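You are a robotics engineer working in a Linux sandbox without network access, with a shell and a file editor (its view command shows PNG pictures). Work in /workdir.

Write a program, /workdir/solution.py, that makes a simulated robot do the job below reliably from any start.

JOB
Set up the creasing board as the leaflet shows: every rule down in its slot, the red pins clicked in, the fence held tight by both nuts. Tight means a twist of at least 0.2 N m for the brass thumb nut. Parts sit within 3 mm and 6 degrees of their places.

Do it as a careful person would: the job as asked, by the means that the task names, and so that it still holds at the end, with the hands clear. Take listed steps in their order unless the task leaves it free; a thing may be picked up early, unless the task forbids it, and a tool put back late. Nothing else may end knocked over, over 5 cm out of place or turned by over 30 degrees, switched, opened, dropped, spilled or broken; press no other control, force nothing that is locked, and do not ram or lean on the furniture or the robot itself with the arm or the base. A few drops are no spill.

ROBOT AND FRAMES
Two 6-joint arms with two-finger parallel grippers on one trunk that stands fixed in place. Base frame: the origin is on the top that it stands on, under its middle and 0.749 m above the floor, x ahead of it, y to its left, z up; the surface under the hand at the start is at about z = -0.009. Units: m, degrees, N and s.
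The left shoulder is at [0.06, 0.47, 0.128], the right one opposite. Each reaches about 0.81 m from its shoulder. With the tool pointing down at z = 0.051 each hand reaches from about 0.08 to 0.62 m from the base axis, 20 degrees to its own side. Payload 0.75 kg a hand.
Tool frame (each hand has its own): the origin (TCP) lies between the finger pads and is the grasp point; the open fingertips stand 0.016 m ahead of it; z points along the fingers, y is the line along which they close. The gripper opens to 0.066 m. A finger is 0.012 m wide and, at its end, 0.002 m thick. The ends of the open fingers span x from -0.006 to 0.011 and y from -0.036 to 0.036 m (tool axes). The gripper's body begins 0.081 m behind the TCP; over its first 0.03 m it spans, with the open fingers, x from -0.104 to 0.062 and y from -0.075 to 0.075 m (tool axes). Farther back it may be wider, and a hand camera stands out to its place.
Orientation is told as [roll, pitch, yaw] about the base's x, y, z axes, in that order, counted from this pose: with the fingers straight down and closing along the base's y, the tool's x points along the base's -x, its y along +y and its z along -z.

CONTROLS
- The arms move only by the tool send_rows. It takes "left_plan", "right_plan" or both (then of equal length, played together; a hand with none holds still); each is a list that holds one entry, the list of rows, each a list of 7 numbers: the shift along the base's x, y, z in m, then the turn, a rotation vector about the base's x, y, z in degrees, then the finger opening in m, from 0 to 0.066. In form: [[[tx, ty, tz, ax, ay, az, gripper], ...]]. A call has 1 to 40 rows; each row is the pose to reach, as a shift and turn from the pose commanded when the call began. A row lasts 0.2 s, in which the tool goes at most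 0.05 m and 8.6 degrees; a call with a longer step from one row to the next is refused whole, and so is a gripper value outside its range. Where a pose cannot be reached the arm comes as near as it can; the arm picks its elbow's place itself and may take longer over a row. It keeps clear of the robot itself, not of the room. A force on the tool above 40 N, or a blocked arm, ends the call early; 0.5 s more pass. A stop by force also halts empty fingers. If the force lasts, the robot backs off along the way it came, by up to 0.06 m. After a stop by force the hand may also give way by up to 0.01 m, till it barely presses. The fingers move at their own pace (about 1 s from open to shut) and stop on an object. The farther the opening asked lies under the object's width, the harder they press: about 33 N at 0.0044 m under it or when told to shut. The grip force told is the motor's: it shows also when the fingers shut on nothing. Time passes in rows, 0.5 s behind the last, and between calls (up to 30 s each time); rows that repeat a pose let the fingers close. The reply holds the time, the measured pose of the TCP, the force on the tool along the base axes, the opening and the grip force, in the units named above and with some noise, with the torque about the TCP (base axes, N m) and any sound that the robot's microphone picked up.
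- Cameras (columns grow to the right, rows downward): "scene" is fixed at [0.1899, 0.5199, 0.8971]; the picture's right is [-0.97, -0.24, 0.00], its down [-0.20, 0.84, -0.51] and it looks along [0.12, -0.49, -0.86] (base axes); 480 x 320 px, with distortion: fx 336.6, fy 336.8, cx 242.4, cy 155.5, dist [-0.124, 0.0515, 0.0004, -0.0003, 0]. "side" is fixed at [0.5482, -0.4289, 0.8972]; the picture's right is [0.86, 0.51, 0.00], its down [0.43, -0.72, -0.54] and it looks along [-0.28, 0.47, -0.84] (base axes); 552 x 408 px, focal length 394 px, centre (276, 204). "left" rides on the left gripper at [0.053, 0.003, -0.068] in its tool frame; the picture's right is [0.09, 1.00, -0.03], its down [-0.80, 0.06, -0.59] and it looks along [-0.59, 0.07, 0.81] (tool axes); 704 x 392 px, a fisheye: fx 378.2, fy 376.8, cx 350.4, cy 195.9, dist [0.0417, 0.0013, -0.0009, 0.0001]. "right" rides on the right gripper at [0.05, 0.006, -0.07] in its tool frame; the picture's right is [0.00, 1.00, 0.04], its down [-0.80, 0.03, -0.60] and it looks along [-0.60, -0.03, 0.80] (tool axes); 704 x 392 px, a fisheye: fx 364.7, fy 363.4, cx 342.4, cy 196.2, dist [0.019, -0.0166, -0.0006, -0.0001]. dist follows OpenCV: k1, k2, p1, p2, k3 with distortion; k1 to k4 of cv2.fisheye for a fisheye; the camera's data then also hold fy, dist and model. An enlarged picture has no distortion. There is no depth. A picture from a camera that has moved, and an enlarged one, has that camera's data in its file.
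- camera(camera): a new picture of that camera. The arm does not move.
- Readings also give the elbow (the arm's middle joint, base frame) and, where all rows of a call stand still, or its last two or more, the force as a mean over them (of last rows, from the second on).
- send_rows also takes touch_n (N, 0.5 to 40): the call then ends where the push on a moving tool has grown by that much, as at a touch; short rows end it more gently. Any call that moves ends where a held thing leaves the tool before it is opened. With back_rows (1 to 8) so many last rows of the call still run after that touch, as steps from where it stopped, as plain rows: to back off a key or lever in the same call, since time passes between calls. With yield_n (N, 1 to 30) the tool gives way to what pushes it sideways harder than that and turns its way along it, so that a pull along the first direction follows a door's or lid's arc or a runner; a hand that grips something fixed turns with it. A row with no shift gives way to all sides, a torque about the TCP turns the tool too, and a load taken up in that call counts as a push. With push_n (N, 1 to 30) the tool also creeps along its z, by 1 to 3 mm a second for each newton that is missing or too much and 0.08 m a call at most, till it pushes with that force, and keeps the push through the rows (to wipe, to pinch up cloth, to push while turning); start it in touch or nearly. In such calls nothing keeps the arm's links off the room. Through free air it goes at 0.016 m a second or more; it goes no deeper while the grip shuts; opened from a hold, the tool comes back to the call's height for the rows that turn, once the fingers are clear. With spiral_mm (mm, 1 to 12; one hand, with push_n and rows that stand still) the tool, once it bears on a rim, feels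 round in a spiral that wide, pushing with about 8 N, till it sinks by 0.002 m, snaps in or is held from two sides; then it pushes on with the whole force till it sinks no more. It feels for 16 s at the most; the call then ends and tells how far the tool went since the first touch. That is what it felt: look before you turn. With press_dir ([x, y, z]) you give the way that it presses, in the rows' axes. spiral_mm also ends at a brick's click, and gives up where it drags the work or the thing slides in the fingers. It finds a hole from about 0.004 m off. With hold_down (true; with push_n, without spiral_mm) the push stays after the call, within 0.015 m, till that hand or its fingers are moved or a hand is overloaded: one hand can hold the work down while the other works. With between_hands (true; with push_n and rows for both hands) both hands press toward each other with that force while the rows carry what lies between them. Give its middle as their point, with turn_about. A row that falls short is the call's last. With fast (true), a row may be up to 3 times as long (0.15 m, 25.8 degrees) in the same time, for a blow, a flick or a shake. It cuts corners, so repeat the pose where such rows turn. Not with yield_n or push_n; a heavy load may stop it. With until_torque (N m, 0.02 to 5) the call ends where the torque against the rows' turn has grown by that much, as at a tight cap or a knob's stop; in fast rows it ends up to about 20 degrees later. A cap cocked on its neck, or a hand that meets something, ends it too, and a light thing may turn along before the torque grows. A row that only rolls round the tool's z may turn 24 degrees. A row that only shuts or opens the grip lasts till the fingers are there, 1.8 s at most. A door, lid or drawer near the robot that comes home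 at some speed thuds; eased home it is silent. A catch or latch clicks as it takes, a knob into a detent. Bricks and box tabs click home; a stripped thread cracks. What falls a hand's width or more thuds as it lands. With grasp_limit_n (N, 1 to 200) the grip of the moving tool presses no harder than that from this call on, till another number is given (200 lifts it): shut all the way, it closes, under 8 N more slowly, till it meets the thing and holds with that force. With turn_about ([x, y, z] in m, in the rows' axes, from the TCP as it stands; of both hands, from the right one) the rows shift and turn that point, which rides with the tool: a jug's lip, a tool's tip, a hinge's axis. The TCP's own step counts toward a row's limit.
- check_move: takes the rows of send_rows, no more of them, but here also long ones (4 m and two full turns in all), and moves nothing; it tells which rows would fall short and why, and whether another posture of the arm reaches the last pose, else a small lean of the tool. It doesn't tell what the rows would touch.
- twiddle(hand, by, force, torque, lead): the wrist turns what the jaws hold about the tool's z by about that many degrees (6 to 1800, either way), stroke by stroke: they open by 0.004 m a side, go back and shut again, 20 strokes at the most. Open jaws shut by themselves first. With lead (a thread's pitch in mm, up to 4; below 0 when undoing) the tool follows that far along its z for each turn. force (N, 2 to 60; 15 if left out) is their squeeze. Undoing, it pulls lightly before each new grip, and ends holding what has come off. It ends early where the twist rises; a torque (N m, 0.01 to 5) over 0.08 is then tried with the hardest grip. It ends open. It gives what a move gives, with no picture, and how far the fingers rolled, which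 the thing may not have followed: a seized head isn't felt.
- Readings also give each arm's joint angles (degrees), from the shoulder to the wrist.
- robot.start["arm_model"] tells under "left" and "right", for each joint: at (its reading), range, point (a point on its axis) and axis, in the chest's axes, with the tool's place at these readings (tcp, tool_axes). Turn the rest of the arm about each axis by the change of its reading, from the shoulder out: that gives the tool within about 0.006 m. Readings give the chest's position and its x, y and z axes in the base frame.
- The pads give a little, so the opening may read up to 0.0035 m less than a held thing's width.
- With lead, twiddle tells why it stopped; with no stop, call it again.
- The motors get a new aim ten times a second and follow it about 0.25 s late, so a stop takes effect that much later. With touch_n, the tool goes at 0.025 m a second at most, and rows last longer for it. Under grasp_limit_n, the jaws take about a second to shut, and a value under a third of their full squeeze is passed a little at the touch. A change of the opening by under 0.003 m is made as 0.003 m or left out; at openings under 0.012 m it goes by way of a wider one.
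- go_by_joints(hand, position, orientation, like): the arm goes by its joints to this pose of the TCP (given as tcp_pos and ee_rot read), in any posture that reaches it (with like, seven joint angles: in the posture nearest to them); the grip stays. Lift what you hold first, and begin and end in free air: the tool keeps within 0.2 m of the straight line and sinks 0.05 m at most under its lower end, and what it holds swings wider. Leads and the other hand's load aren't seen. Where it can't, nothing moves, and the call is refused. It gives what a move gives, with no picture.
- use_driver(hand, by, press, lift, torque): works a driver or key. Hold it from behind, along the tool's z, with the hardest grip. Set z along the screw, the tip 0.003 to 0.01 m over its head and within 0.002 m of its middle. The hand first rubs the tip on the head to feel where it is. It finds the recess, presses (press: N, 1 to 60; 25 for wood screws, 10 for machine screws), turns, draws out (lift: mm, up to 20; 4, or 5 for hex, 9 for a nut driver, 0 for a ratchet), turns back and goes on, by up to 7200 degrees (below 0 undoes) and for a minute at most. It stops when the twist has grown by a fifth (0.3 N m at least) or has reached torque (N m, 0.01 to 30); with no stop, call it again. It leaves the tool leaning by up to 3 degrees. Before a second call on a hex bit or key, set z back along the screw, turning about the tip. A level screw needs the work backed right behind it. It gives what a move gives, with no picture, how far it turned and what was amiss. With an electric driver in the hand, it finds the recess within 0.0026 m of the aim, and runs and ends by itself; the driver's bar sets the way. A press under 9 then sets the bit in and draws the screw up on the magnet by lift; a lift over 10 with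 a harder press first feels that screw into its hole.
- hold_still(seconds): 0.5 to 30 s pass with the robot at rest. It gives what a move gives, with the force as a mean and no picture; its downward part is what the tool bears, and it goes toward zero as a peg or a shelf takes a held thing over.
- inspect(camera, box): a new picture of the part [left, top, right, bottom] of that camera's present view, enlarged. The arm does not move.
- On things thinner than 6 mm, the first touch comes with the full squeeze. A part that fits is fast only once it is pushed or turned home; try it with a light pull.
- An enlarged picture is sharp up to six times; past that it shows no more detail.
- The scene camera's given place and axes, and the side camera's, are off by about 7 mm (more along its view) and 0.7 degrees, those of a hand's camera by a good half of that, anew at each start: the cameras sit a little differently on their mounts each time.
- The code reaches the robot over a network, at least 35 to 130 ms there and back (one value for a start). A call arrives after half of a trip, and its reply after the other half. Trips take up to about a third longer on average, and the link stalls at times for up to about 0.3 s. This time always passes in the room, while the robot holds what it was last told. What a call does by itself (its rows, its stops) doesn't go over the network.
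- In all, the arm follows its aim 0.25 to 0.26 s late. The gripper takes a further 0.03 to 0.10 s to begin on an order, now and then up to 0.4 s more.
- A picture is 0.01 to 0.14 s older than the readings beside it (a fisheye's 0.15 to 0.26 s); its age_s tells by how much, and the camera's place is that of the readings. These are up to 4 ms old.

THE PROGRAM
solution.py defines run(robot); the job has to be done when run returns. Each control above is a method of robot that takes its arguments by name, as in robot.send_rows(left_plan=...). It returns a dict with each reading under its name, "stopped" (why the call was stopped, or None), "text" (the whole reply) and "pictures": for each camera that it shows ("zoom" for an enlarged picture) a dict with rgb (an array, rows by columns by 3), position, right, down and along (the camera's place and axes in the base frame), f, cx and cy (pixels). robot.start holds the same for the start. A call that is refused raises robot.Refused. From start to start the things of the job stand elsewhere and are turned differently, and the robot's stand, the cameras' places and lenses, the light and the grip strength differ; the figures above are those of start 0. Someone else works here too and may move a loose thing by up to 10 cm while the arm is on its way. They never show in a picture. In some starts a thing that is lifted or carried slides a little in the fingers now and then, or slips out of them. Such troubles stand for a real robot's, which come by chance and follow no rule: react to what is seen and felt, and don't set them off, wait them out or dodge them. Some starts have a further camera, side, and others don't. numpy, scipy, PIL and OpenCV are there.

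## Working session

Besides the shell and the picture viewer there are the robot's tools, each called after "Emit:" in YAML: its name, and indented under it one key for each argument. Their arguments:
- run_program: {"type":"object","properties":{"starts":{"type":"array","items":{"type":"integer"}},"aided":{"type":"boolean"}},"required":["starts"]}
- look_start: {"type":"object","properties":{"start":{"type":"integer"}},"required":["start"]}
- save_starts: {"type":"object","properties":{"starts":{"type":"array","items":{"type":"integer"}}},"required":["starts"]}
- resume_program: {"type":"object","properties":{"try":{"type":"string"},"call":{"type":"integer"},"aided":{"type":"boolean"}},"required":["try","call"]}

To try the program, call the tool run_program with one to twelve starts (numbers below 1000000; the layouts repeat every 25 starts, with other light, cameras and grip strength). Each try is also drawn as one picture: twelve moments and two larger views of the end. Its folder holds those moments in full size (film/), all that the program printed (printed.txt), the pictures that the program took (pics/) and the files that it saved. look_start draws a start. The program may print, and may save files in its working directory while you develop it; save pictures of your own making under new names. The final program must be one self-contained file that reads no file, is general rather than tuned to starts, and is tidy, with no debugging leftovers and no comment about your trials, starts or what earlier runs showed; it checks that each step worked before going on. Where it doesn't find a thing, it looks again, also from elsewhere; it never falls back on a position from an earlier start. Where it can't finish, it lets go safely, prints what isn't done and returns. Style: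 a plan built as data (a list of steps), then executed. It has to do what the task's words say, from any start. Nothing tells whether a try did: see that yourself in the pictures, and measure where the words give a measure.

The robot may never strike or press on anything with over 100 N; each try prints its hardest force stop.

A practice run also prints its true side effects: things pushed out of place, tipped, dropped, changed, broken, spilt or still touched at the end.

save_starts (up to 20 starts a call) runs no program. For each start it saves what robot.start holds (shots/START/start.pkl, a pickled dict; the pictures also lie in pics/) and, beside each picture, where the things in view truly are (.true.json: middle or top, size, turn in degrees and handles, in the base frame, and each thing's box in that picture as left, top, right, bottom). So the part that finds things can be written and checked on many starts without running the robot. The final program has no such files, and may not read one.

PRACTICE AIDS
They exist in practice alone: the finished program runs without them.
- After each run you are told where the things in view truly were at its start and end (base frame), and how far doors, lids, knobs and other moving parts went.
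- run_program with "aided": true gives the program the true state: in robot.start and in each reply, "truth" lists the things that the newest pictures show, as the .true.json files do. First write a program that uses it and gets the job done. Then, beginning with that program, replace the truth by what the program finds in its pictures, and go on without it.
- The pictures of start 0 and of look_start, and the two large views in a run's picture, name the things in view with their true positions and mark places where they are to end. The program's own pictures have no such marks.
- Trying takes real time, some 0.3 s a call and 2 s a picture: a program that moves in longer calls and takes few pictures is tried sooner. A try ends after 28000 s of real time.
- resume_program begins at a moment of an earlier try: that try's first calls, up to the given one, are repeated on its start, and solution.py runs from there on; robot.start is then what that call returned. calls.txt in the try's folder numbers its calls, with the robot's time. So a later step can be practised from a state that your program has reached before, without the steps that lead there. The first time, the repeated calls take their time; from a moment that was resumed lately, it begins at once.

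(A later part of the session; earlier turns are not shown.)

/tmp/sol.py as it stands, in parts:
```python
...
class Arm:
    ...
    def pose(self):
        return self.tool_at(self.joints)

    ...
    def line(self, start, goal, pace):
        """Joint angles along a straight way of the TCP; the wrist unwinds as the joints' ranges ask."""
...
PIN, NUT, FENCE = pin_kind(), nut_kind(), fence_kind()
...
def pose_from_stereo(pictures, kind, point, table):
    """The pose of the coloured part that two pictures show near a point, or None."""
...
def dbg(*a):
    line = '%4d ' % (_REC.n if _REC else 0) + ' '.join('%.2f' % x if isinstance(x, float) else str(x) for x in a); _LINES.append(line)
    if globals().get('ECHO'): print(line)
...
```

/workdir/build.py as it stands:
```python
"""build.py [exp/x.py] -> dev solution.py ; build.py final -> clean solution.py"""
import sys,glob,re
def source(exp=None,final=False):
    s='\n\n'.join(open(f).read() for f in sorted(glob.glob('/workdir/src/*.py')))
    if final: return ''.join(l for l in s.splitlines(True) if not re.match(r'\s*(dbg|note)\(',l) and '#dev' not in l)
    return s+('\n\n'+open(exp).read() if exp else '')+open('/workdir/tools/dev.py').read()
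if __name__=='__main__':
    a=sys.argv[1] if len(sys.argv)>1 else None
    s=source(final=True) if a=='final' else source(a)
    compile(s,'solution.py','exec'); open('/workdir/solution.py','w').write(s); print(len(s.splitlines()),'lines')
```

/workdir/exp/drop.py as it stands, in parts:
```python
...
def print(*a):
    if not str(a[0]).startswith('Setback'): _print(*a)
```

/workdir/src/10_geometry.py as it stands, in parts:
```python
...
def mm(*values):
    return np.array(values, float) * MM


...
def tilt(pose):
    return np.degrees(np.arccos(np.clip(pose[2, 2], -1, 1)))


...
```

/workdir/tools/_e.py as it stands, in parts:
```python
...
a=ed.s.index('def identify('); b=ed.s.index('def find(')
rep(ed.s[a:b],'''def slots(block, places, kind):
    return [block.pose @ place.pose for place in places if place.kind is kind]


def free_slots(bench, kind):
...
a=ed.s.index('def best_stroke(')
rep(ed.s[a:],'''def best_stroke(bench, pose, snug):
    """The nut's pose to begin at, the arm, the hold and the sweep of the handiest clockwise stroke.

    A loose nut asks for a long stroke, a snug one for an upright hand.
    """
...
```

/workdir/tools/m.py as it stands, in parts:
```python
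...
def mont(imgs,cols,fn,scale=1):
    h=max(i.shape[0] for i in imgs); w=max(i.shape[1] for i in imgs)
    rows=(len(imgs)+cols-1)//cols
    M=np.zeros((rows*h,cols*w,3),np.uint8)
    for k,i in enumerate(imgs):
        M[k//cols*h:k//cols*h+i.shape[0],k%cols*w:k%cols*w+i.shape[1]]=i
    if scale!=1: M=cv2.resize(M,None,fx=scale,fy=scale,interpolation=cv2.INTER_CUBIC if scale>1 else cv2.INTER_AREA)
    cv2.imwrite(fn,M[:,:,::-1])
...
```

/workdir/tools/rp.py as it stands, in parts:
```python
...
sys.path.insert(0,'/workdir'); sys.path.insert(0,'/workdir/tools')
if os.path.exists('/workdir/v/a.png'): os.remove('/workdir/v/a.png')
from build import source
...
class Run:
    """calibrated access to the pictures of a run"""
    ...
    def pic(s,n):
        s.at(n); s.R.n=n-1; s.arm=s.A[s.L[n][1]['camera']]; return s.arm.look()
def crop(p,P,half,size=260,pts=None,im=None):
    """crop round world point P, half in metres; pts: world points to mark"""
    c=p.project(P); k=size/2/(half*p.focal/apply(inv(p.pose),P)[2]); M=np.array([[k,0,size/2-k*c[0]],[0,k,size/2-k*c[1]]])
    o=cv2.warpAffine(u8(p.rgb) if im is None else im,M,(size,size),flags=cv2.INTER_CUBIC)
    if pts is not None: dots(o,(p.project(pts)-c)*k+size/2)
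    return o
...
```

Emit:
run_program:
  starts: [210,223,300,301,302,303,304,305,306,307,308,309]
  aided: true

```text
start 210: the program ran to its end; ended at 165 s after 96 calls; force stops 0; side effects: none; picture: runs/041_start210/film.png
truly, at the start (base frame, m): creasing board middle [0.371, 0.054, 0.02], turned -92.0 degrees; long creasing rule middle [0.329, 0.307, 0.017], turned 76.0 degrees; long creasing rule middle [0.296, 0.315, 0.017], turned 76.0 degrees; medium creasing rule middle [0.27, 0.353, 0.017], turned 76.0 degrees; medium creasing rule middle [0.223, 0.303, 0.017], turned 76.0 degrees; short creasing rule middle [0.248, 0.265, 0.017], turned 76.0 degrees; short creasing rule middle [0.244, 0.39, 0.017], turned 76.0 degrees; short creasing rule middle [0.207, 0.379, 0.017], turned 76.0 degrees; short creasing rule middle [0.187, 0.301, 0.017], turned 76.0 degrees; blue fence bar middle [0.374, -0.166, 0.007], turned 179.0 degrees; red side pin middle [0.352, -0.271, 0.005], turned 69.0 degrees; brass thumb nut middle [0.217, -0.201, 0.005], turned -38.0 degrees; red side pin middle [0.482, -0.268, 0.005], turned -75.0 degrees; brass thumb nut middle [0.28, -0.247, 0.005], turned 141.0 degrees; slotted rule holder middle [0.262, 0.324, 0.006], turned -104.0 degrees; pin holder middle [0.36, -0.229, 0.007], turned 85.0 degrees
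truly, at the end (base frame, m): creasing board middle [0.371, 0.054, 0.02], turned -92.0 degrees; long creasing rule middle [0.329, 0.307, 0.017], turned 76.0 degrees; long creasing rule middle [0.296, 0.315, 0.017], turned 76.0 degrees; medium creasing rule middle [0.27, 0.353, 0.017], turned 76.0 degrees; medium creasing rule middle [0.223, 0.303, 0.017], turned 76.0 degrees; short creasing rule middle [0.248, 0.265, 0.017], turned 76.0 degrees; short creasing rule middle [0.244, 0.39, 0.017], turned 76.0 degrees; short creasing rule middle [0.207, 0.379, 0.017], turned 76.0 degrees; short creasing rule middle [0.187, 0.301, 0.017], turned 76.0 degrees; blue fence bar middle [0.374, -0.166, 0.007], turned 179.0 degrees; red side pin middle [0.352, -0.271, 0.005], turned 69.0 degrees; brass thumb nut middle [0.217, -0.201, 0.005], turned -38.0 degrees; red side pin middle [0.482, -0.268, 0.005], turned -75.0 degrees; brass thumb nut middle [0.28, -0.247, 0.005], turned 141.0 degrees; green coconut cake middle [0.252, -0.462, 0.022], turned 96.0 degrees; pink layer cake middle [0.316, -0.456, 0.021], turned 96.0 degrees
survey setbacks 0 70

start 223: the program ran to its end; ended at 176 s after 102 calls; force stops 0; side effects: none; picture: runs/041_start223/film.png
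truly, at the start (base frame, m): creasing board middle [0.329, 0.167, 0.022], turned -94.0 degrees; long creasing rule middle [0.389, 0.454, 0.019], turned 74.0 degrees; long creasing rule middle [0.356, 0.464, 0.019], turned 74.0 degrees; medium creasing rule middle [0.332, 0.502, 0.019], turned 74.0 degrees; medium creasing rule middle [0.283, 0.454, 0.019], turned 74.0 degrees; short creasing rule middle [0.307, 0.415, 0.019], turned 74.0 degrees; short creasing rule middle [0.307, 0.54, 0.019], turned 74.0 degrees; short creasing rule middle [0.269, 0.53, 0.019], turned 74.0 degrees; short creasing rule middle [0.247, 0.453, 0.019], turned 74.0 degrees; blue fence bar middle [0.313, -0.025, 0.009], turned 8.0 degrees; red side pin middle [0.386, -0.138, 0.007], turned 54.0 degrees; brass thumb nut middle [0.282, -0.075, 0.007], turned -139.0 degrees; red side pin middle [0.454, -0.127, 0.007], turned 168.0 degrees; brass thumb nut middle [0.195, -0.083, 0.007], turned -154.0 degrees; brown cocoa cake middle [0.37, -0.445, 0.024], turned 92.0 degrees; yellow cherry cake middle [0.435, -0.438, 0.025], turned 92.0 degrees
truly, at the end (base frame, m): creasing board middle [0.329, 0.167, 0.022], turned -94.0 degrees; long creasing rule middle [0.389, 0.454, 0.019], turned 74.0 degrees; long creasing rule middle [0.356, 0.464, 0.019], turned 74.0 degrees; medium creasing rule middle [0.332, 0.502, 0.019], turned 74.0 degrees; medium creasing rule middle [0.283, 0.454, 0.019], turned 74.0 degrees; short creasing rule middle [0.307, 0.415, 0.019], turned 74.0 degrees; short creasing rule middle [0.307, 0.54, 0.019], turned 74.0 degrees; short creasing rule middle [0.269, 0.53, 0.019], turned 74.0 degrees; short creasing rule middle [0.247, 0.453, 0.019], turned 74.0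 degrees; blue fence bar middle [0.313, -0.025, 0.009], turned 8.0 degrees; red side pin middle [0.386, -0.138, 0.007], turned 54.0 degrees; brass thumb nut middle [0.282, -0.075, 0.007], turned -139.0 degrees; red side pin middle [0.454, -0.127, 0.007], turned 168.0 degrees; brass thumb nut middle [0.195, -0.083, 0.007], turned -154.0 degrees; pink layer cake middle [0.303, -0.379, 0.023], turned 92.0 degrees; green coconut cake middle [0.237, -0.384, 0.025], turned 92.0 degrees
survey setbacks 0 76

start 300: the program ran to its end; ended at 170 s after 96 calls; force stops 0; side effects: none; picture: runs/041_start300/film.png
truly, at the start (base frame, m): creasing board middle [0.354, -0.014, 0.014], turned -94.0 degrees; long creasing rule middle [0.372, 0.283, 0.01], turned 87.0 degrees; long creasing rule middle [0.338, 0.285, 0.01], turned 87.0 degrees; medium creasing rule middle [0.306, 0.316, 0.01], turned 87.0 degrees; medium creasing rule middle [0.268, 0.259, 0.01], turned 87.0 degrees; short creasing rule middle [0.3, 0.227, 0.01], turned 87.0 degrees; short creasing rule middle [0.273, 0.348, 0.01], turned 87.0 degrees; short creasing rule middle [0.238, 0.33, 0.01], turned 87.0 degrees; short creasing rule middle [0.234, 0.251, 0.01], turned 87.0 degrees; blue fence bar middle [0.282, -0.182, 0.0], turned -12.0 degrees; red side pin middle [0.314, -0.332, -0.002], turned 112.0 degrees; brass thumb nut middle [0.245, -0.269, -0.002], turned 118.0 degrees; red side pin middle [0.443, -0.234, -0.002], turned 112.0 degrees; brass thumb nut middle [0.353, -0.331, -0.002], turned -168.0 degrees; slotted rule holder middle [0.303, 0.287, -0.001], turned -93.0 degrees; pin holder middle [0.373, -0.258, 0.0], turned -93.0 degrees
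truly, at the end (base frame, m): creasing board middle [0.354, -0.014, 0.014], turned -94.0 degrees; long creasing rule middle [0.372, 0.283, 0.01], turned 87.0 degrees; long creasing rule middle [0.338, 0.285, 0.01], turned 87.0 degrees; medium creasing rule middle [0.306, 0.316, 0.01], turned 87.0 degrees; medium creasing rule middle [0.268, 0.259, 0.01], turned 87.0 degrees; short creasing rule middle [0.3, 0.227, 0.01], turned 87.0 degrees; short creasing rule middle [0.273, 0.348, 0.01], turned 87.0 degrees; short creasing rule middle [0.238, 0.33, 0.01], turned 87.0 degrees; short creasing rule middle [0.234, 0.251, 0.01], turned 87.0 degrees; blue fence bar middle [0.282, -0.182, 0.0], turned -12.0 degrees; red side pin middle [0.314, -0.332, -0.002], turned 112.0 degrees; brass thumb nut middle [0.245, -0.269, -0.002], turned 118.0 degrees; red side pin middle [0.443, -0.234, -0.002], turned 112.0 degrees; brass thumb nut middle [0.353, -0.331, -0.002], turned -168.0 degrees; pink layer cake middle [0.294, -0.469, 0.014], turned 87.0 degrees; green coconut cake middle [0.23, -0.464, 0.016], turned 87.0 degrees
survey setbacks 0 70

start 301: the program ran to its end; ended at 169 s after 96 calls; force stops 0; side effects: none; picture: runs/041_start301/film.png
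truly, at the start (base frame, m): creasing board middle [0.341, 0.054, 0.015], turned -90.0 degrees; long creasing rule middle [0.362, 0.308, 0.012], turned 87.0 degrees; long creasing rule middle [0.328, 0.31, 0.012], turned 87.0 degrees; medium creasing rule middle [0.295, 0.342, 0.012], turned 87.0 degrees; medium creasing rule middle [0.258, 0.284, 0.012], turned 87.0 degrees; short creasing rule middle [0.291, 0.252, 0.012], turned 87.0 degrees; short creasing rule middle [0.263, 0.374, 0.012], turned 87.0 degrees; short creasing rule middle [0.228, 0.356, 0.012], turned 87.0 degrees; short creasing rule middle [0.224, 0.276, 0.012], turned 87.0 degrees; blue fence bar middle [0.318, -0.156, 0.002], turned 1.0 degrees; red side pin middle [0.39, -0.286, 0.0], turned -39.0 degrees; brass thumb nut middle [0.171, -0.265, 0.0], turned -36.0 degrees; red side pin middle [0.487, -0.218, 0.0], turned 154.0 degrees; brass thumb nut middle [0.275, -0.357, 0.0], turned 28.0 degrees; slotted rule holder middle [0.293, 0.312, 0.001], turned -93.0 degrees; pin holder middle [0.391, -0.228, 0.002], turned -89.0 degrees
truly, at the end (base frame, m): creasing board middle [0.341, 0.054, 0.015], turned -90.0 degrees; long creasing rule middle [0.362, 0.308, 0.012], turned 87.0 degrees; long creasing rule middle [0.328, 0.31, 0.012], turned 87.0 degrees; medium creasing rule middle [0.295, 0.342, 0.012], turned 87.0 degrees; medium creasing rule middle [0.258, 0.284, 0.012], turned 87.0 degrees; short creasing rule middle [0.291, 0.252, 0.012], turned 87.0 degrees; short creasing rule middle [0.263, 0.374, 0.012], turned 87.0 degrees; short creasing rule middle [0.228, 0.356, 0.012], turned 87.0 degrees; short creasing rule middle [0.224, 0.276, 0.012], turned 87.0 degrees;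 blue fence bar middle [0.318, -0.156, 0.002], turned 1.0 degrees; red side pin middle [0.39, -0.286, 0.0], turned -39.0 degrees; brass thumb nut middle [0.171, -0.265, 0.0], turned -36.0 degrees; red side pin middle [0.487, -0.218, 0.0], turned 154.0 degrees; brass thumb nut middle [0.275, -0.357, 0.0], turned 28.0 degrees; green coconut cake middle [0.266, -0.446, 0.017], turned 91.0 degrees; pink layer cake middle [0.33, -0.445, 0.016], turned 91.0 degrees
survey setbacks 0 70

start 302: the program ran to its end; ended at 175 s after 96 calls; force stops 0; side effects: none; picture: runs/041_start302/film.png
truly, at the start (base frame, m): 
truly, at the end (base frame, m): creasing board middle [0.369, 0.036, 0.019], turned 99.0 degrees; long creasing rule middle [0.347, 0.299, 0.015], turned 69.0 degrees; long creasing rule middle [0.315, 0.311, 0.015], turned 69.0 degrees; medium creasing rule middle [0.294, 0.351, 0.015], turned 69.0 degrees; medium creasing rule middle [0.241, 0.306, 0.015], turned 69.0 degrees; short creasing rule middle [0.263, 0.266, 0.015], turned 69.0 degrees; short creasing rule middle [0.273, 0.391, 0.015], turned 70.0 degrees; short creasing rule middle [0.234, 0.384, 0.015], turned 69.0 degrees; short creasing rule middle [0.206, 0.309, 0.015], turned 69.0 degrees; blue fence bar middle [0.096, 0.018, 0.005], turned 84.0 degrees; red side pin middle [0.378, -0.169, 0.003], turned 11.0 degrees; brass thumb nut middle [0.18, -0.166, 0.003], turned 81.0 degrees; red side pin middle [0.472, -0.161, 0.003], turned -178.0 degrees; brass thumb nut middle [0.409, -0.323, 0.003], turned -71.0 degrees; green coconut cake middle [0.302, -0.444, 0.021], turned 94.0 degrees; pink layer cake middle [0.365, -0.44, 0.019], turned 94.0 degrees
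survey setbacks 0 70

start 303: the program ran to its end; ended at 176 s after 100 calls; force stops 0; side effects: none; picture: runs/041_start303/film.png
truly, at the start (base frame, m): creasing board middle [0.224, 0.033, 0.021], turned -176.0 degrees; long creasing rule middle [0.348, 0.299, 0.017], turned 83.0 degrees; long creasing rule middle [0.314, 0.303, 0.017], turned 83.0 degrees; medium creasing rule middle [0.284, 0.337, 0.017], turned 83.0 degrees; medium creasing rule middle [0.243, 0.282, 0.017], turned 83.0 degrees; short creasing rule middle [0.273, 0.248, 0.017], turned -96.0 degrees; short creasing rule middle [0.254, 0.371, 0.017], turned 83.0 degrees; short creasing rule middle [0.218, 0.355, 0.017], turned 83.0 degrees; short creasing rule middle [0.208, 0.276, 0.017], turned 83.0 degrees; blue fence bar middle [0.231, -0.134, 0.007], turned -176.0 degrees; red side pin middle [0.278, -0.19, 0.005], turned -18.0 degrees; brass thumb nut middle [0.005, -0.165, 0.005], turned -7.0 degrees; red side pin middle [0.387, -0.163, 0.005], turned 133.0 degrees; brass thumb nut middle [0.116, -0.18, 0.005], turned 167.0 degrees; creasing board leaflet middle [0.537, 0.048, 0.131], turned -93.0 degrees; pin holder middle [0.324, -0.241, 0.007], turned -51.0 degrees
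truly, at the end (base frame, m): creasing board middle [0.224, 0.033, 0.021], turned -176.0 degrees; long creasing rule middle [0.348, 0.299, 0.017], turned 83.0 degrees; long creasing rule middle [0.314, 0.303, 0.017], turned 83.0 degrees; medium creasing rule middle [0.284, 0.337, 0.017], turned 83.0 degrees; medium creasing rule middle [0.243, 0.282, 0.017], turned 83.0 degrees; short creasing rule middle [0.273, 0.248, 0.017], turned -96.0 degrees; short creasing rule middle [0.254, 0.371, 0.017], turned 83.0 degrees; short creasing rule middle [0.218, 0.355, 0.017], turned 83.0 degrees; short creasing rule middle [0.208, 0.276, 0.017], turned 83.0 degrees; blue fence bar middle [0.231, -0.134, 0.007], turned -176.0 degrees; red side pin middle [0.278, -0.19, 0.005], turned -18.0 degrees; brass thumb nut middle [0.005, -0.165, 0.005], turned -7.0 degrees; red side pin middle [0.387, -0.163, 0.005], turned 133.0 degrees; brass thumb nut middle [0.116, -0.18, 0.005], turned 167.0 degrees; pink layer cake middle [0.282, -0.429, 0.021], turned 89.0 degrees; green coconut cake middle [0.218, -0.427, 0.023], turned 89.0 degrees
survey setbacks 0 74

start 304: the program ran to its end; ended at 174 s after 104 calls; force stops 0; side effects: none; picture: runs/041_start304/film.png
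truly, at the start (base frame, m): creasing board middle [0.283, 0.135, 0.016], turned 1.0 degrees; long creasing rule middle [0.446, 0.426, 0.013], turned 103.0 degrees; long creasing rule middle [0.413, 0.419, 0.013], turned 103.0 degrees; medium creasing rule middle [0.373, 0.44, 0.013], turned 103.0 degrees; medium creasing rule middle [0.353, 0.374, 0.013], turned 103.0 degrees; short creasing rule middle [0.393, 0.352, 0.013], turned 103.0 degrees; short creasing rule middle [0.333, 0.461, 0.013], turned 103.0 degrees; short creasing rule middle [0.304, 0.434, 0.013], turned 103.0 degrees; short creasing rule middle [0.323, 0.356, 0.013], turned 103.0 degrees; blue fence bar middle [0.283, -0.224, 0.003], turned -12.0 degrees; red side pin middle [0.289, -0.156, 0.001], turned -113.0 degrees; brass thumb nut middle [0.151, -0.058, 0.001], turned 53.0 degrees; red side pin middle [0.429, -0.086, 0.001], turned 51.0 degrees; brass thumb nut middle [0.207, -0.095, 0.001], turned -87.0 degrees; yellow cherry cake middle [0.426, -0.457, 0.018], turned 92.0 degrees; brown cocoa cake middle [0.361, -0.463, 0.018], turned 92.0 degrees
truly, at the end (base frame, m): creasing board middle [0.283, 0.135, 0.016], turned 1.0 degrees; long creasing rule middle [0.446, 0.426, 0.013], turned 103.0 degrees; long creasing rule middle [0.413, 0.419, 0.013], turned 103.0 degrees; medium creasing rule middle [0.373, 0.44, 0.013], turned 103.0 degrees; medium creasing rule middle [0.353, 0.374, 0.013], turned 103.0 degrees; short creasing rule middle [0.393, 0.352, 0.013], turned 103.0 degrees; short creasing rule middle [0.333, 0.461, 0.013], turned 103.0 degrees; short creasing rule middle [0.304, 0.434, 0.013], turned 103.0 degrees; short creasing rule middle [0.323, 0.356, 0.013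], turned 103.0 degrees; blue fence bar middle [0.283, -0.224, 0.003], turned -12.0 degrees; red side pin middle [0.289, -0.156, 0.001], turned -113.0 degrees; brass thumb nut middle [0.151, -0.058, 0.001], turned 53.0 degrees; red side pin middle [0.429, -0.086, 0.001], turned 51.0 degrees; brass thumb nut middle [0.207, -0.095, 0.001], turned -87.0 degrees; green coconut cake middle [0.238, -0.402, 0.018], turned 89.0 degrees; pink layer cake middle [0.304, -0.4, 0.017], turned 89.0 degrees
survey setbacks 0 78

start 305: the program ran to its end; ended at 171 s after 96 calls; force stops 0; side effects: none; picture: runs/041_start305/film.png
truly, at the start (base frame, m): creasing board middle [0.305, -0.014, 0.017], turned 156.0 degrees; long creasing rule middle [0.489, 0.298, 0.013], turned 62.0 degrees; long creasing rule middle [0.459, 0.314, 0.013], turned 62.0 degrees; medium creasing rule middle [0.444, 0.357, 0.013], turned 62.0 degrees; medium creasing rule middle [0.385, 0.32, 0.013], turned 62.0 degrees; short creasing rule middle [0.401, 0.278, 0.013], turned -119.0 degrees; short creasing rule middle [0.428, 0.399, 0.013], turned 62.0 degrees; short creasing rule middle [0.389, 0.398, 0.013], turned 62.0 degrees; short creasing rule middle [0.351, 0.327, 0.013], turned 62.0 degrees; blue fence bar middle [0.604, -0.267, 0.003], turned -24.0 degrees; red side pin middle [0.28, -0.307, 0.001], turned -88.0 degrees; brass thumb nut middle [0.105, -0.206, 0.001], turned 128.0 degrees; red side pin middle [0.38, -0.259, 0.017], turned 75.0 degrees; brass thumb nut middle [0.222, -0.236, 0.001], turned -164.0 degrees; pin holder middle [0.355, -0.263, 0.003], turned -80.0 degrees; slotted rule holder middle [0.429, 0.331, 0.002], turned -118.0 degrees
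truly, at the end (base frame, m): creasing board middle [0.305, -0.014, 0.017], turned 156.0 degrees; long creasing rule middle [0.489, 0.298, 0.013], turned 62.0 degrees; long creasing rule middle [0.459, 0.314, 0.013], turned 62.0 degrees; medium creasing rule middle [0.444, 0.357, 0.013], turned 62.0 degrees; medium creasing rule middle [0.385, 0.32, 0.013], turned 62.0 degrees; short creasing rule middle [0.401, 0.278, 0.013], turned -119.0 degrees; short creasing rule middle [0.428, 0.399, 0.013], turned 62.0 degrees; short creasing rule middle [0.389, 0.398, 0.013], turned 62.0 degrees; short creasing rule middle [0.351, 0.327, 0.013], turned 62.0 degrees; blue fence bar middle [0.604, -0.267, 0.003], turned -24.0 degrees; red side pin middle [0.28, -0.307, 0.001], turned -88.0 degrees; brass thumb nut middle [0.105, -0.206, 0.001], turned 128.0 degrees; red side pin middle [0.38, -0.259, 0.017], turned 75.0 degrees; brass thumb nut middle [0.222, -0.236, 0.001], turned -164.0 degrees; pink layer cake middle [0.303, -0.445, 0.017], turned 110.0 degrees; green coconut cake middle [0.254, -0.48, 0.019], turned 84.0 degrees
survey setbacks 0 70

start 306: the program ran to its end; ended at 181 s after 104 calls; force stops 0; side effects: none; picture: runs/041_start306/film.png
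truly, at the start (base frame, m): creasing board middle [0.368, 0.108, 0.022], turned -95.0 degrees; long creasing rule middle [0.479, 0.403, 0.019], turned 99.0 degrees; long creasing rule middle [0.445, 0.398, 0.019], turned 99.0 degrees; medium creasing rule middle [0.407, 0.423, 0.019], turned 99.0 degrees; medium creasing rule middle [0.383, 0.358, 0.019], turned 99.0 degrees; short creasing rule middle [0.421, 0.334, 0.019], turned 99.0 degrees; short creasing rule middle [0.369, 0.447, 0.019], turned 99.0 degrees; short creasing rule middle [0.338, 0.422, 0.019], turned 99.0 degrees; short creasing rule middle [0.351, 0.343, 0.019], turned 99.0 degrees; blue fence bar middle [0.344, -0.066, 0.009], turned -2.0 degrees; red side pin middle [0.355, -0.272, 0.007], turned -89.0 degrees; brass thumb nut middle [0.25, -0.128, 0.007], turned 114.0 degrees; red side pin middle [0.42, -0.121, 0.007], turned 91.0 degrees; brass thumb nut middle [0.143, -0.233, 0.007], turned 9.0 degrees; pin holder middle [0.394, -0.186, 0.009], turned -124.0 degrees; slotted rule holder middle [0.411, 0.393, 0.008], turned -81.0 degrees
truly, at the end (base frame, m): creasing board middle [0.368, 0.108, 0.022], turned -95.0 degrees; long creasing rule middle [0.479, 0.403, 0.019], turned 99.0 degrees; long creasing rule middle [0.445, 0.398, 0.019], turned 99.0 degrees; medium creasing rule middle [0.407, 0.423, 0.019], turned 99.0 degrees; medium creasing rule middle [0.383, 0.358, 0.019], turned 99.0 degrees; short creasing rule middle [0.421, 0.334, 0.019], turned 99.0 degrees; short creasing rule middle [0.369, 0.447, 0.019], turned 99.0 degrees; short creasing rule middle [0.338, 0.422, 0.019], turned 99.0 degrees; short creasing rule middle [0.351, 0.343, 0.019], turned 99.0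 degrees; blue fence bar middle [0.344, -0.066, 0.009], turned -2.0 degrees; red side pin middle [0.355, -0.272, 0.007], turned -89.0 degrees; brass thumb nut middle [0.25, -0.128, 0.007], turned 114.0 degrees; red side pin middle [0.42, -0.121, 0.007], turned 91.0 degrees; brass thumb nut middle [0.143, -0.233, 0.007], turned 9.0 degrees; green coconut cake middle [0.267, -0.434, 0.024], turned 81.0 degrees; green coconut cake middle [0.279, -0.369, 0.024], turned 81.0 degrees
survey setbacks 0 78

start 307: the program ran to its end; ended at 176 s after 100 calls; force stops 0; side effects: none; picture: runs/041_start307/film.png
truly, at the start (base frame, m): creasing board middle [0.348, 0.114, 0.016], turned -86.0 degrees; long creasing rule middle [0.362, 0.398, 0.012], turned 87.0 degrees; long creasing rule middle [0.328, 0.4, 0.012], turned 87.0 degrees; medium creasing rule middle [0.296, 0.432, 0.012], turned 87.0 degrees; medium creasing rule middle [0.259, 0.374, 0.012], turned 87.0 degrees; short creasing rule middle [0.291, 0.342, 0.012], turned 87.0 degrees; short creasing rule middle [0.264, 0.464, 0.012], turned 87.0 degrees; short creasing rule middle [0.229, 0.446, 0.012], turned 87.0 degrees; short creasing rule middle [0.224, 0.366, 0.012], turned 87.0 degrees; blue fence bar middle [0.321, -0.097, 0.003], turned 16.0 degrees; red side pin middle [0.395, -0.259, 0.001], turned -97.0 degrees; brass thumb nut middle [0.217, -0.191, 0.001], turned -39.0 degrees; red side pin middle [0.492, -0.119, 0.001], turned -98.0 degrees; brass thumb nut middle [0.286, -0.156, 0.001], turned 11.0 degrees; pin holder middle [0.411, -0.177, 0.003], turned -74.0 degrees; slotted rule holder middle [0.294, 0.402, 0.002], turned -93.0 degrees
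truly, at the end (base frame, m): creasing board middle [0.348, 0.114, 0.016], turned -86.0 degrees; long creasing rule middle [0.362, 0.398, 0.012], turned 87.0 degrees; long creasing rule middle [0.328, 0.4, 0.012], turned 87.0 degrees; medium creasing rule middle [0.296, 0.432, 0.012], turned 87.0 degrees; medium creasing rule middle [0.259, 0.374, 0.012], turned 87.0 degrees; short creasing rule middle [0.291, 0.342, 0.012], turned 87.0 degrees; short creasing rule middle [0.264, 0.464, 0.012], turned 87.0 degrees; short creasing rule middle [0.229, 0.446, 0.012], turned 87.0 degrees; short creasing rule middle [0.224, 0.366, 0.012], turned 87.0 degrees; blue fence bar middle [0.321, -0.097, 0.003], turned 16.0 degrees; red side pin middle [0.395, -0.259, 0.001], turned -97.0 degrees; brass thumb nut middle [0.217, -0.191, 0.001], turned -39.0 degrees; red side pin middle [0.492, -0.119, 0.001], turned -98.0 degrees; brass thumb nut middle [0.286, -0.156, 0.001], turned 11.0 degrees; green coconut cake middle [0.301, -0.382, 0.018], turned 95.0 degrees; green coconut cake middle [0.306, -0.449, 0.018], turned 95.0 degrees
survey setbacks 0 74

start 308: the program ran to its end; ended at 177 s after 100 calls; force stops 0; side effects: none; picture: runs/041_start308/film.png
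truly, at the start (base frame, m): creasing board middle [0.325, 0.143, 0.016], turned -86.0 degrees; long creasing rule middle [0.389, 0.407, 0.013], turned 92.0 degrees; long creasing rule middle [0.355, 0.406, 0.013], turned 92.0 degrees; medium creasing rule middle [0.32, 0.435, 0.013], turned 92.0 degrees; medium creasing rule middle [0.287, 0.374, 0.013], turned -88.0 degrees; short creasing rule middle [0.323, 0.345, 0.013], turned 92.0 degrees; short creasing rule middle [0.285, 0.464, 0.013], turned 92.0 degrees; short creasing rule middle [0.252, 0.443, 0.013], turned 92.0 degrees; short creasing rule middle [0.254, 0.363, 0.013], turned 92.0 degrees; blue fence bar middle [0.317, -0.035, 0.003], turned 7.0 degrees; red side pin middle [0.359, -0.243, 0.001], turned -140.0 degrees; brass thumb nut middle [0.24, -0.116, 0.001], turned 8.0 degrees; red side pin middle [0.395, -0.171, 0.001], turned 37.0 degrees; brass thumb nut middle [0.221, -0.162, 0.001], turned -179.0 degrees; pin holder middle [0.367, -0.123, 0.003], turned -67.0 degrees; slotted rule holder middle [0.32, 0.405, 0.002], turned -88.0 degrees
truly, at the end (base frame, m): creasing board middle [0.325, 0.143, 0.016], turned -86.0 degrees; long creasing rule middle [0.389, 0.407, 0.013], turned 92.0 degrees; long creasing rule middle [0.355, 0.406, 0.013], turned 92.0 degrees; medium creasing rule middle [0.32, 0.435, 0.013], turned 92.0 degrees; medium creasing rule middle [0.287, 0.374, 0.013], turned -88.0 degrees; short creasing rule middle [0.323, 0.345, 0.013], turned 92.0 degrees; short creasing rule middle [0.285, 0.464, 0.013], turned 92.0 degrees; short creasing rule middle [0.252, 0.443, 0.013], turned 92.0 degrees; short creasing rule middle [0.254, 0.363, 0.013], turned 92.0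 degrees; blue fence bar middle [0.317, -0.035, 0.003], turned 7.0 degrees; red side pin middle [0.359, -0.243, 0.001], turned -140.0 degrees; brass thumb nut middle [0.24, -0.116, 0.001], turned 8.0 degrees; red side pin middle [0.395, -0.171, 0.001], turned 37.0 degrees; brass thumb nut middle [0.221, -0.162, 0.001], turned -179.0 degrees; green coconut cake middle [0.273, -0.428, 0.018], turned 99.0 degrees; green coconut cake middle [0.264, -0.362, 0.018], turned 99.0 degrees
survey setbacks 0 74

start 309: the program ran to its end; ended at 170 s after 100 calls; force stops 0; side effects: none; picture: runs/041_start309/film.png
truly, at the start (base frame, m): creasing board middle [0.271, 0.107, 0.02], turned -89.0 degrees; long creasing rule middle [0.366, 0.424, 0.016], turned 96.0 degrees; long creasing rule middle [0.332, 0.421, 0.016], turned 96.0 degrees; medium creasing rule middle [0.296, 0.447, 0.016], turned 96.0 degrees; medium creasing rule middle [0.268, 0.384, 0.016], turned 96.0 degrees; short creasing rule middle [0.304, 0.357, 0.016], turned -85.0 degrees; short creasing rule middle [0.259, 0.473, 0.016], turned 96.0 degrees; short creasing rule middle [0.226, 0.45, 0.016], turned -84.0 degrees; short creasing rule middle [0.235, 0.371, 0.016], turned 96.0 degrees; blue fence bar middle [0.314, -0.075, 0.007], turned 4.0 degrees; red side pin middle [0.331, -0.117, 0.005], turned -110.0 degrees; brass thumb nut middle [0.233, -0.156, 0.005], turned -139.0 degrees; red side pin middle [0.454, -0.109, 0.005], turned -51.0 degrees; brass thumb nut middle [0.309, -0.286, 0.005], turned 39.0 degrees; brown cocoa cake middle [0.364, -0.447, 0.022], turned 91.0 degrees; yellow cherry cake middle [0.427, -0.443, 0.022], turned 91.0 degrees
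truly, at the end (base frame, m): creasing board middle [0.271, 0.107, 0.02], turned -89.0 degrees; long creasing rule middle [0.366, 0.424, 0.016], turned 96.0 degrees; long creasing rule middle [0.332, 0.421, 0.016], turned 96.0 degrees; medium creasing rule middle [0.296, 0.447, 0.016], turned 96.0 degrees; medium creasing rule middle [0.268, 0.384, 0.016], turned 96.0 degrees; short creasing rule middle [0.304, 0.357, 0.016], turned -85.0 degrees; short creasing rule middle [0.259, 0.473, 0.016], turned 96.0 degrees; short creasing rule middle [0.226, 0.45, 0.016], turned -84.0 degrees; short creasing rule middle [0.235, 0.371, 0.016], turned 96.0 degrees; blue fence bar middle [0.314, -0.075, 0.007], turned 4.0 degrees; red side pin middle [0.331, -0.117, 0.005], turned -110.0 degrees; brass thumb nut middle [0.233, -0.156, 0.005], turned -139.0 degrees; red side pin middle [0.454, -0.109, 0.005], turned -51.0 degrees; brass thumb nut middle [0.309, -0.286, 0.005], turned 39.0 degrees; green coconut cake middle [0.245, -0.407, 0.022], turned 88.0 degrees; pink layer cake middle [0.321, -0.408, 0.021], turned 53.0 degrees
survey setbacks 0 74
```

```bash
cd /workdir && for d in runs/041_*; do echo "${d: -3} $(grep ' view' $d/dbg.txt | awk '{printf "%s ", $5}') | $(grep errors $d/dbg.txt | awk '{printf "%s ", $3}') | $(grep stereo $d/dbg.txt | sed 's/.*stereo//; s/\].*/]/' | tr '\n' ' ')"; done; cd tools; cat > _g.py <<'E'
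from rp import *
ims=[]
for d in sorted(glob.glob(f'/workdir/runs/041_*')):
    R=Run(d)
    for x in R.N:
        if 'hole' in x:
            p=R.pic(x['n']); im=crop(p,x['hole'],0.009,190); ims.append(cv2.putText(im,f"{d[-3:]} {1000*norm(p.eye-x['hole'])/p.focal:.2f}",(5,15),0,0.5,(255,255,0),1))
mont(ims,8,'/workdir/v/a.png',1)
E
python3 _g.py
```

```text
210 0.29 0.99 1.00 0.99 0.96 0.99 0.99 0.86 1.00 0.99 0.99 0.99 1.00 0.95  | 2.29 2.94  |  red pin [0.54 1.79 0.92 0.88 0.45]  thumb nut [1.8  1.48 0.75]  fence [1.81 1.24 1.7  1.04] 
223 0.96 0.39 0.97 0.99 1.00 0.95 0.98 0.99 0.96 0.19 0.89 0.67 1.00 0.97 0.99 0.99  | 3.44 4.97  |  red pin [0.71 1.49 0.85 0.86 0.43]  thumb nut [1.72 1.36 0.81]  fence [1.75 1.29 1.64 1.06] 
300 0.19 0.98 1.00 0.99 0.96 0.98 0.99 0.17 1.00 0.99 0.98 1.00 0.99 0.98  | 2.72 2.71  |  red pin [0.71 1.76 1.21 0.99 0.51]  thumb nut [1.82 1.52 0.6 ]  fence [1.79 1.07 1.69 1.05] 
301 0.40 0.94 0.99 0.99 0.94 0.96 0.83 0.06 0.38 0.98 0.97 0.98 0.96 0.88  | 3.40 3.40  |  red pin [0.8  1.56 1.4  1.38 0.56]  thumb nut [1.5  1.33 0.87]  fence [1.67 1.06 1.58 1.13] 
302 0.20 0.37 0.98 0.99 0.97 0.99 0.95 0.17 0.17 0.27 1.00 0.99 0.99 0.98  | 3.02 3.03  |  red pin [0.74 1.84 0.84 0.89 0.5 ]  thumb nut [1.49 1.33 0.82]  fence [1.82 1.07 1.71 0.97] 
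303 0.99 0.98 1.00 1.00 1.00 0.95 0.97 0.98 0.96 0.34 1.00 0.99 0.99 1.00 1.00 1.00  | 2.05 2.21  |  red pin [0.72 1.77 1.08 1.03 0.53]  thumb nut [1.83 1.52 0.56]  fence [1.79 1.02 1.69 1.01] 
304 0.98 0.95 0.99 0.98 0.99 0.91 1.00 0.97 0.96 0.09 0.05 0.99 0.99 0.97 1.00 1.00  | 3.87 3.87  |  red pin [0.55 1.52 0.93 0.87 0.78]  thumb nut [1.85 1.54 0.53]  fence [1.82 1.14 1.72 1.01] 
305 0.89 0.98 0.98 0.99 0.93 0.94 0.91 0.16 0.99 0.96 0.91 0.99 0.93 0.89  | 2.85 5.33  |  red pin [1.53 0.81 0.73 1.02 1.37]  thumb nut [1.67 1.41 0.85]  fence [1.74 1.07 1.63 0.86] 
306 0.14 0.98 0.86 0.91 0.92 0.93 0.95 0.91 0.91 0.35 0.34 0.97 1.00 0.97 0.97 0.92  | 2.62 2.61  |  red pin [0.67 1.49 1.   0.73 0.59]  thumb nut [1.83 1.49 0.56]  fence [1.84 1.05 1.75 1.01] 
307 0.23 0.98 0.91 0.99 0.92 0.96 0.90 0.92 0.89 0.11 0.98 0.97 0.98 0.93 0.99 0.95  | 2.07 2.70  |  red pin [0.79 1.83 1.1  1.47 0.45]  thumb nut [1.76 1.46 0.85]  fence [1.75 1.13 1.65 1.07] 
308 0.17 0.95 0.99 0.99 0.98 0.96 0.94 0.95 0.85 0.03 0.98 0.99 1.00 0.98 0.99 0.96  | 2.09 2.09  |  red pin [0.53 1.66 0.89 0.74 0.35]  thumb nut [1.79 1.48 0.57]  fence [1.81 1.12 1.58 1.02] 
309 0.08 0.98 1.00 1.00 1.00 0.95 0.98 0.99 0.93 0.03 0.47 0.99 1.00 0.99 1.00 0.97  | 3.77 3.77  |  red pin [0.75 1.46 1.14 1.4  0.63]  thumb nut [1.38 1.19 0.76]  fence [1.78 1.25 1.65 1.17] 
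```

View /workdir/v/a.png

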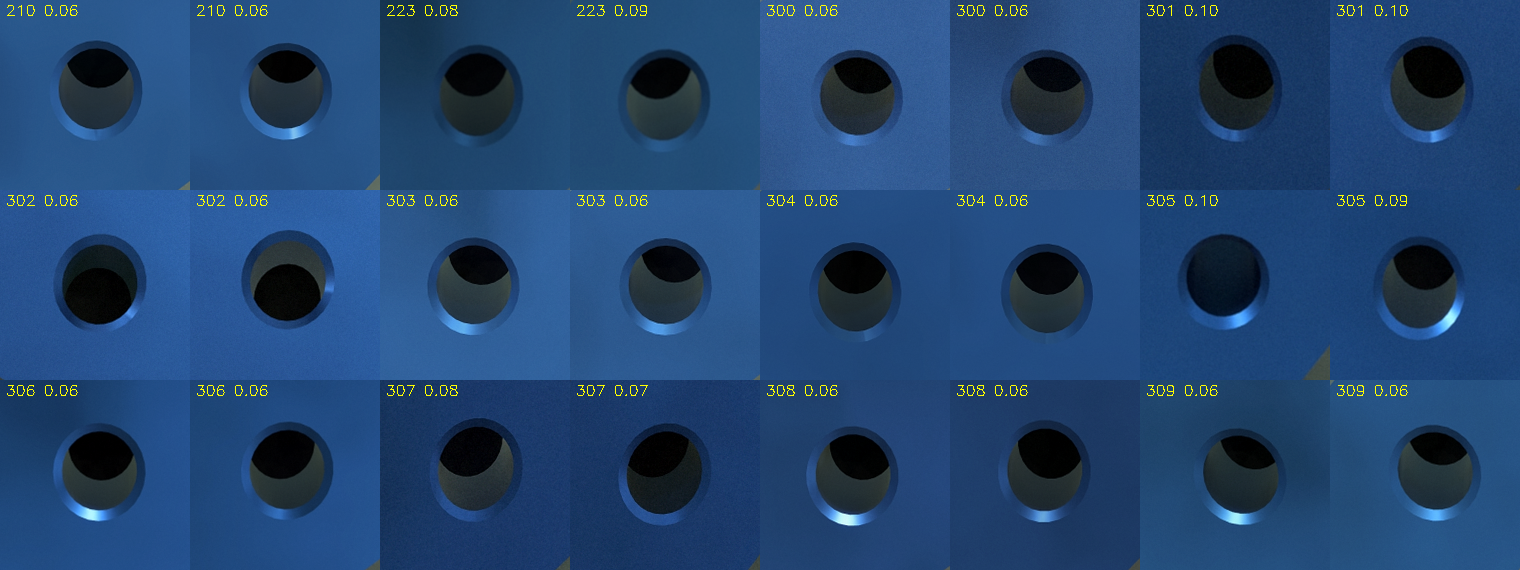

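```bash
cd /workdir && for s in 223 301 302 304 309; do grep "view\|find_board" runs/041_start$s/dbg.txt | grep -B1 find_board | grep -v "^--" | cut -c1-90; echo; done; cd tools; cat > _g.py <<'E'
import rp
from rp import *
rp.ECHO=False
_f=rp.fit_part
def f(*a):
    r=_f(*a); print('   %.2f tilt %.0f'%(r.support,tilt(r.pose)),r.pose[:3,3]*1000); return r
rp.fit_part=f
for s in ('301','307','309'):
    R=Run('041_start'+s); line=[l for l in open(R.R.d+'/dbg.txt') if 'FOUND red' in l][0]; n=int(line.split()[0]); P=mm(*map(float,line.split('[')[1].split(']')[0].split()))
    print(s); pose_from_stereo([R.pic(n-2),R.pic(n)],PIN,P,R.table)
E
python3 _g.py
```

```text
   5 find_board [(330, 0.98), (258, 0.83)] [319.58 167.36  24.22] -92.20 0.60
  15 view left 108 0.39 [-7.14 -4.05  5.52  0.34 -1.08 -0.14]
  15 find_board [(256, 0.97), (201, 0.84)] [327.86 167.56  25.94] -92.73 1.09
  42 view right 35 0.19 [-3.01  7.48 -1.25  0.84  1.62 -0.59]
  42 find_board [(162, 0.91), (101, 0.52)] [344.02 168.98  20.84] -95.27 1.23
  46 view right 4 0.67 [-0.   -4.68  1.21 -0.11  0.01  0.02]
  46 find_board [(5, 0.08), (7, 0.07)] [328.65 109.74  17.12] 176.72 2.64

   5 find_board [(318, 0.98), (236, 0.75)] [356.32  66.37   5.34] -91.98 3.44
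  13 view left 54 0.40 [-25.75   1.05   5.27   0.57   5.2   -0.88]
  13 find_board [(61, 0.41), (58, 0.56)] [316.63  92.81  -3.11] -98.16 1.52
  25 view left 169 0.83 [-0.05  0.2   0.41  0.08 -0.01  0.02]
  25 find_board [(170, 0.84), (123, 0.66)] [337.65  46.68  11.  ] -90.76 0.07
  38 view right 11 0.06 [ 2.57  0.44  1.48 -1.46 -0.03 -2.88]
  38 find_board [(60, 0.38), (62, 0.4)] [386.27  36.37  20.91] -6.33 3.59
  40 view right 77 0.38 [21.81 -0.8  10.7  -2.02  4.19 -3.52]
  40 find_board [(187, 0.98), (145, 0.73)] [338.9   64.83  25.62] -94.19 4.85

   5 find_board [(263, 0.96), (198, 0.77)] [386.45  28.34  15.55] 98.11 4.21
  13 view left 30 0.20 [-18.56   1.91   5.95   3.58  -1.93  -4.5 ]
  13 find_board [(85, 0.45), (52, 0.28)] [363.32  45.53  -1.05] 94.08 2.20
  15 view left 80 0.37 [17.2   6.26 14.51 -3.73  1.13 -1.12]
  15 find_board [(52, 0.24), (74, 0.34)] [410.76 -24.37   1.13] -172.64 4.59
  38 view right 31 0.17 [-6.91 -5.4  -7.81 -2.73 -1.75 -2.8 ]
  38 find_board [(98, 0.97), (69, 0.73)] [371.36  31.53  11.71] 98.77 1.74
  40 view right 34 0.17 [-9.65 -5.08  3.04  6.68 -0.34  1.19]
  40 find_board [(54, 0.25), (69, 0.33)] [397.22  87.8    2.08] 8.85 2.14
  42 view right 58 0.27 [ 8.89  1.52  5.41 -1.6  -0.35  1.24]
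  42 find_board [(185, 0.99), (134, 0.85)] [373.02  38.38  19.11] 98.82 1.68

   5 find_board [(318, 0.97), (239, 0.74)] [280.75 138.91  16.27] 0.54 0.20
  42 view right 18 0.09 [ 2.04 -6.5  -1.86 -2.38  1.52 -2.69]
  42 find_board [(49, 0.27), (31, 0.18)] [269.57  96.7    6.09] -88.54 8.06
  44 view right 9 0.05 [-2.24  9.81  1.68 -1.   -0.41 -0.73]
  44 find_board [(190, 0.99), (163, 0.84)] [315.34 113.99  -4.23] -1.60 4.87

   5 find_board [(325, 0.99), (266, 0.84)] [284.89 105.59  17.35] -89.01 3.30
  13 view left 17 0.08 [-2.23 -2.07  0.14  0.37 -1.76 -0.76]
  13 find_board [(19, 0.33), (16, 0.28)] [ 338.08 -274.59   22.53] 75.22 1.93
  42 view right 6 0.03 [ 1.94  2.3  -0.65  0.01 -0.33 -1.87]
  42 find_board [(29, 0.17), (53, 0.25)] [277.75 186.7   11.33] -4.12 6.93
  44 view right 75 0.47 [-0.    4.51 15.8  -4.21  4.19 -2.66]
  44 find_board [(112, 0.99), (62, 0.48)] [266.79 122.02  33.65] -92.19 6.00

301
   0.42 tilt 29 [ 379.29 -290.86    1.98]
   0.67 tilt 89 [ 379.27 -290.76    0.87]
   0.39 tilt 64 [ 379.17 -291.05    1.75]
   0.33 tilt 119 [ 379.44 -290.98    0.13]
   0.43 tilt 175 [ 381.51 -292.02   -1.55]
307
   0.29 tilt 4 [ 390.49 -260.99   -0.16]
   0.93 tilt 90 [ 391.18 -258.01    0.76]
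   0.36 tilt 61 [ 391.55 -259.25    4.9 ]
   0.65 tilt 92 [ 391.21 -258.      0.47]
   0.32 tilt 176 [ 392.44 -256.68    0.02]
309
   0.25 tilt 6 [ 326.71 -121.27    4.13]
   0.60 tilt 90 [ 328.07 -118.69    5.85]
   0.44 tilt 77 [ 327.19 -118.63    8.39]
   0.27 tilt 118 [ 327.69 -118.93    6.84]
   0.21 tilt 173 [ 328.86 -117.47    4.73]
```

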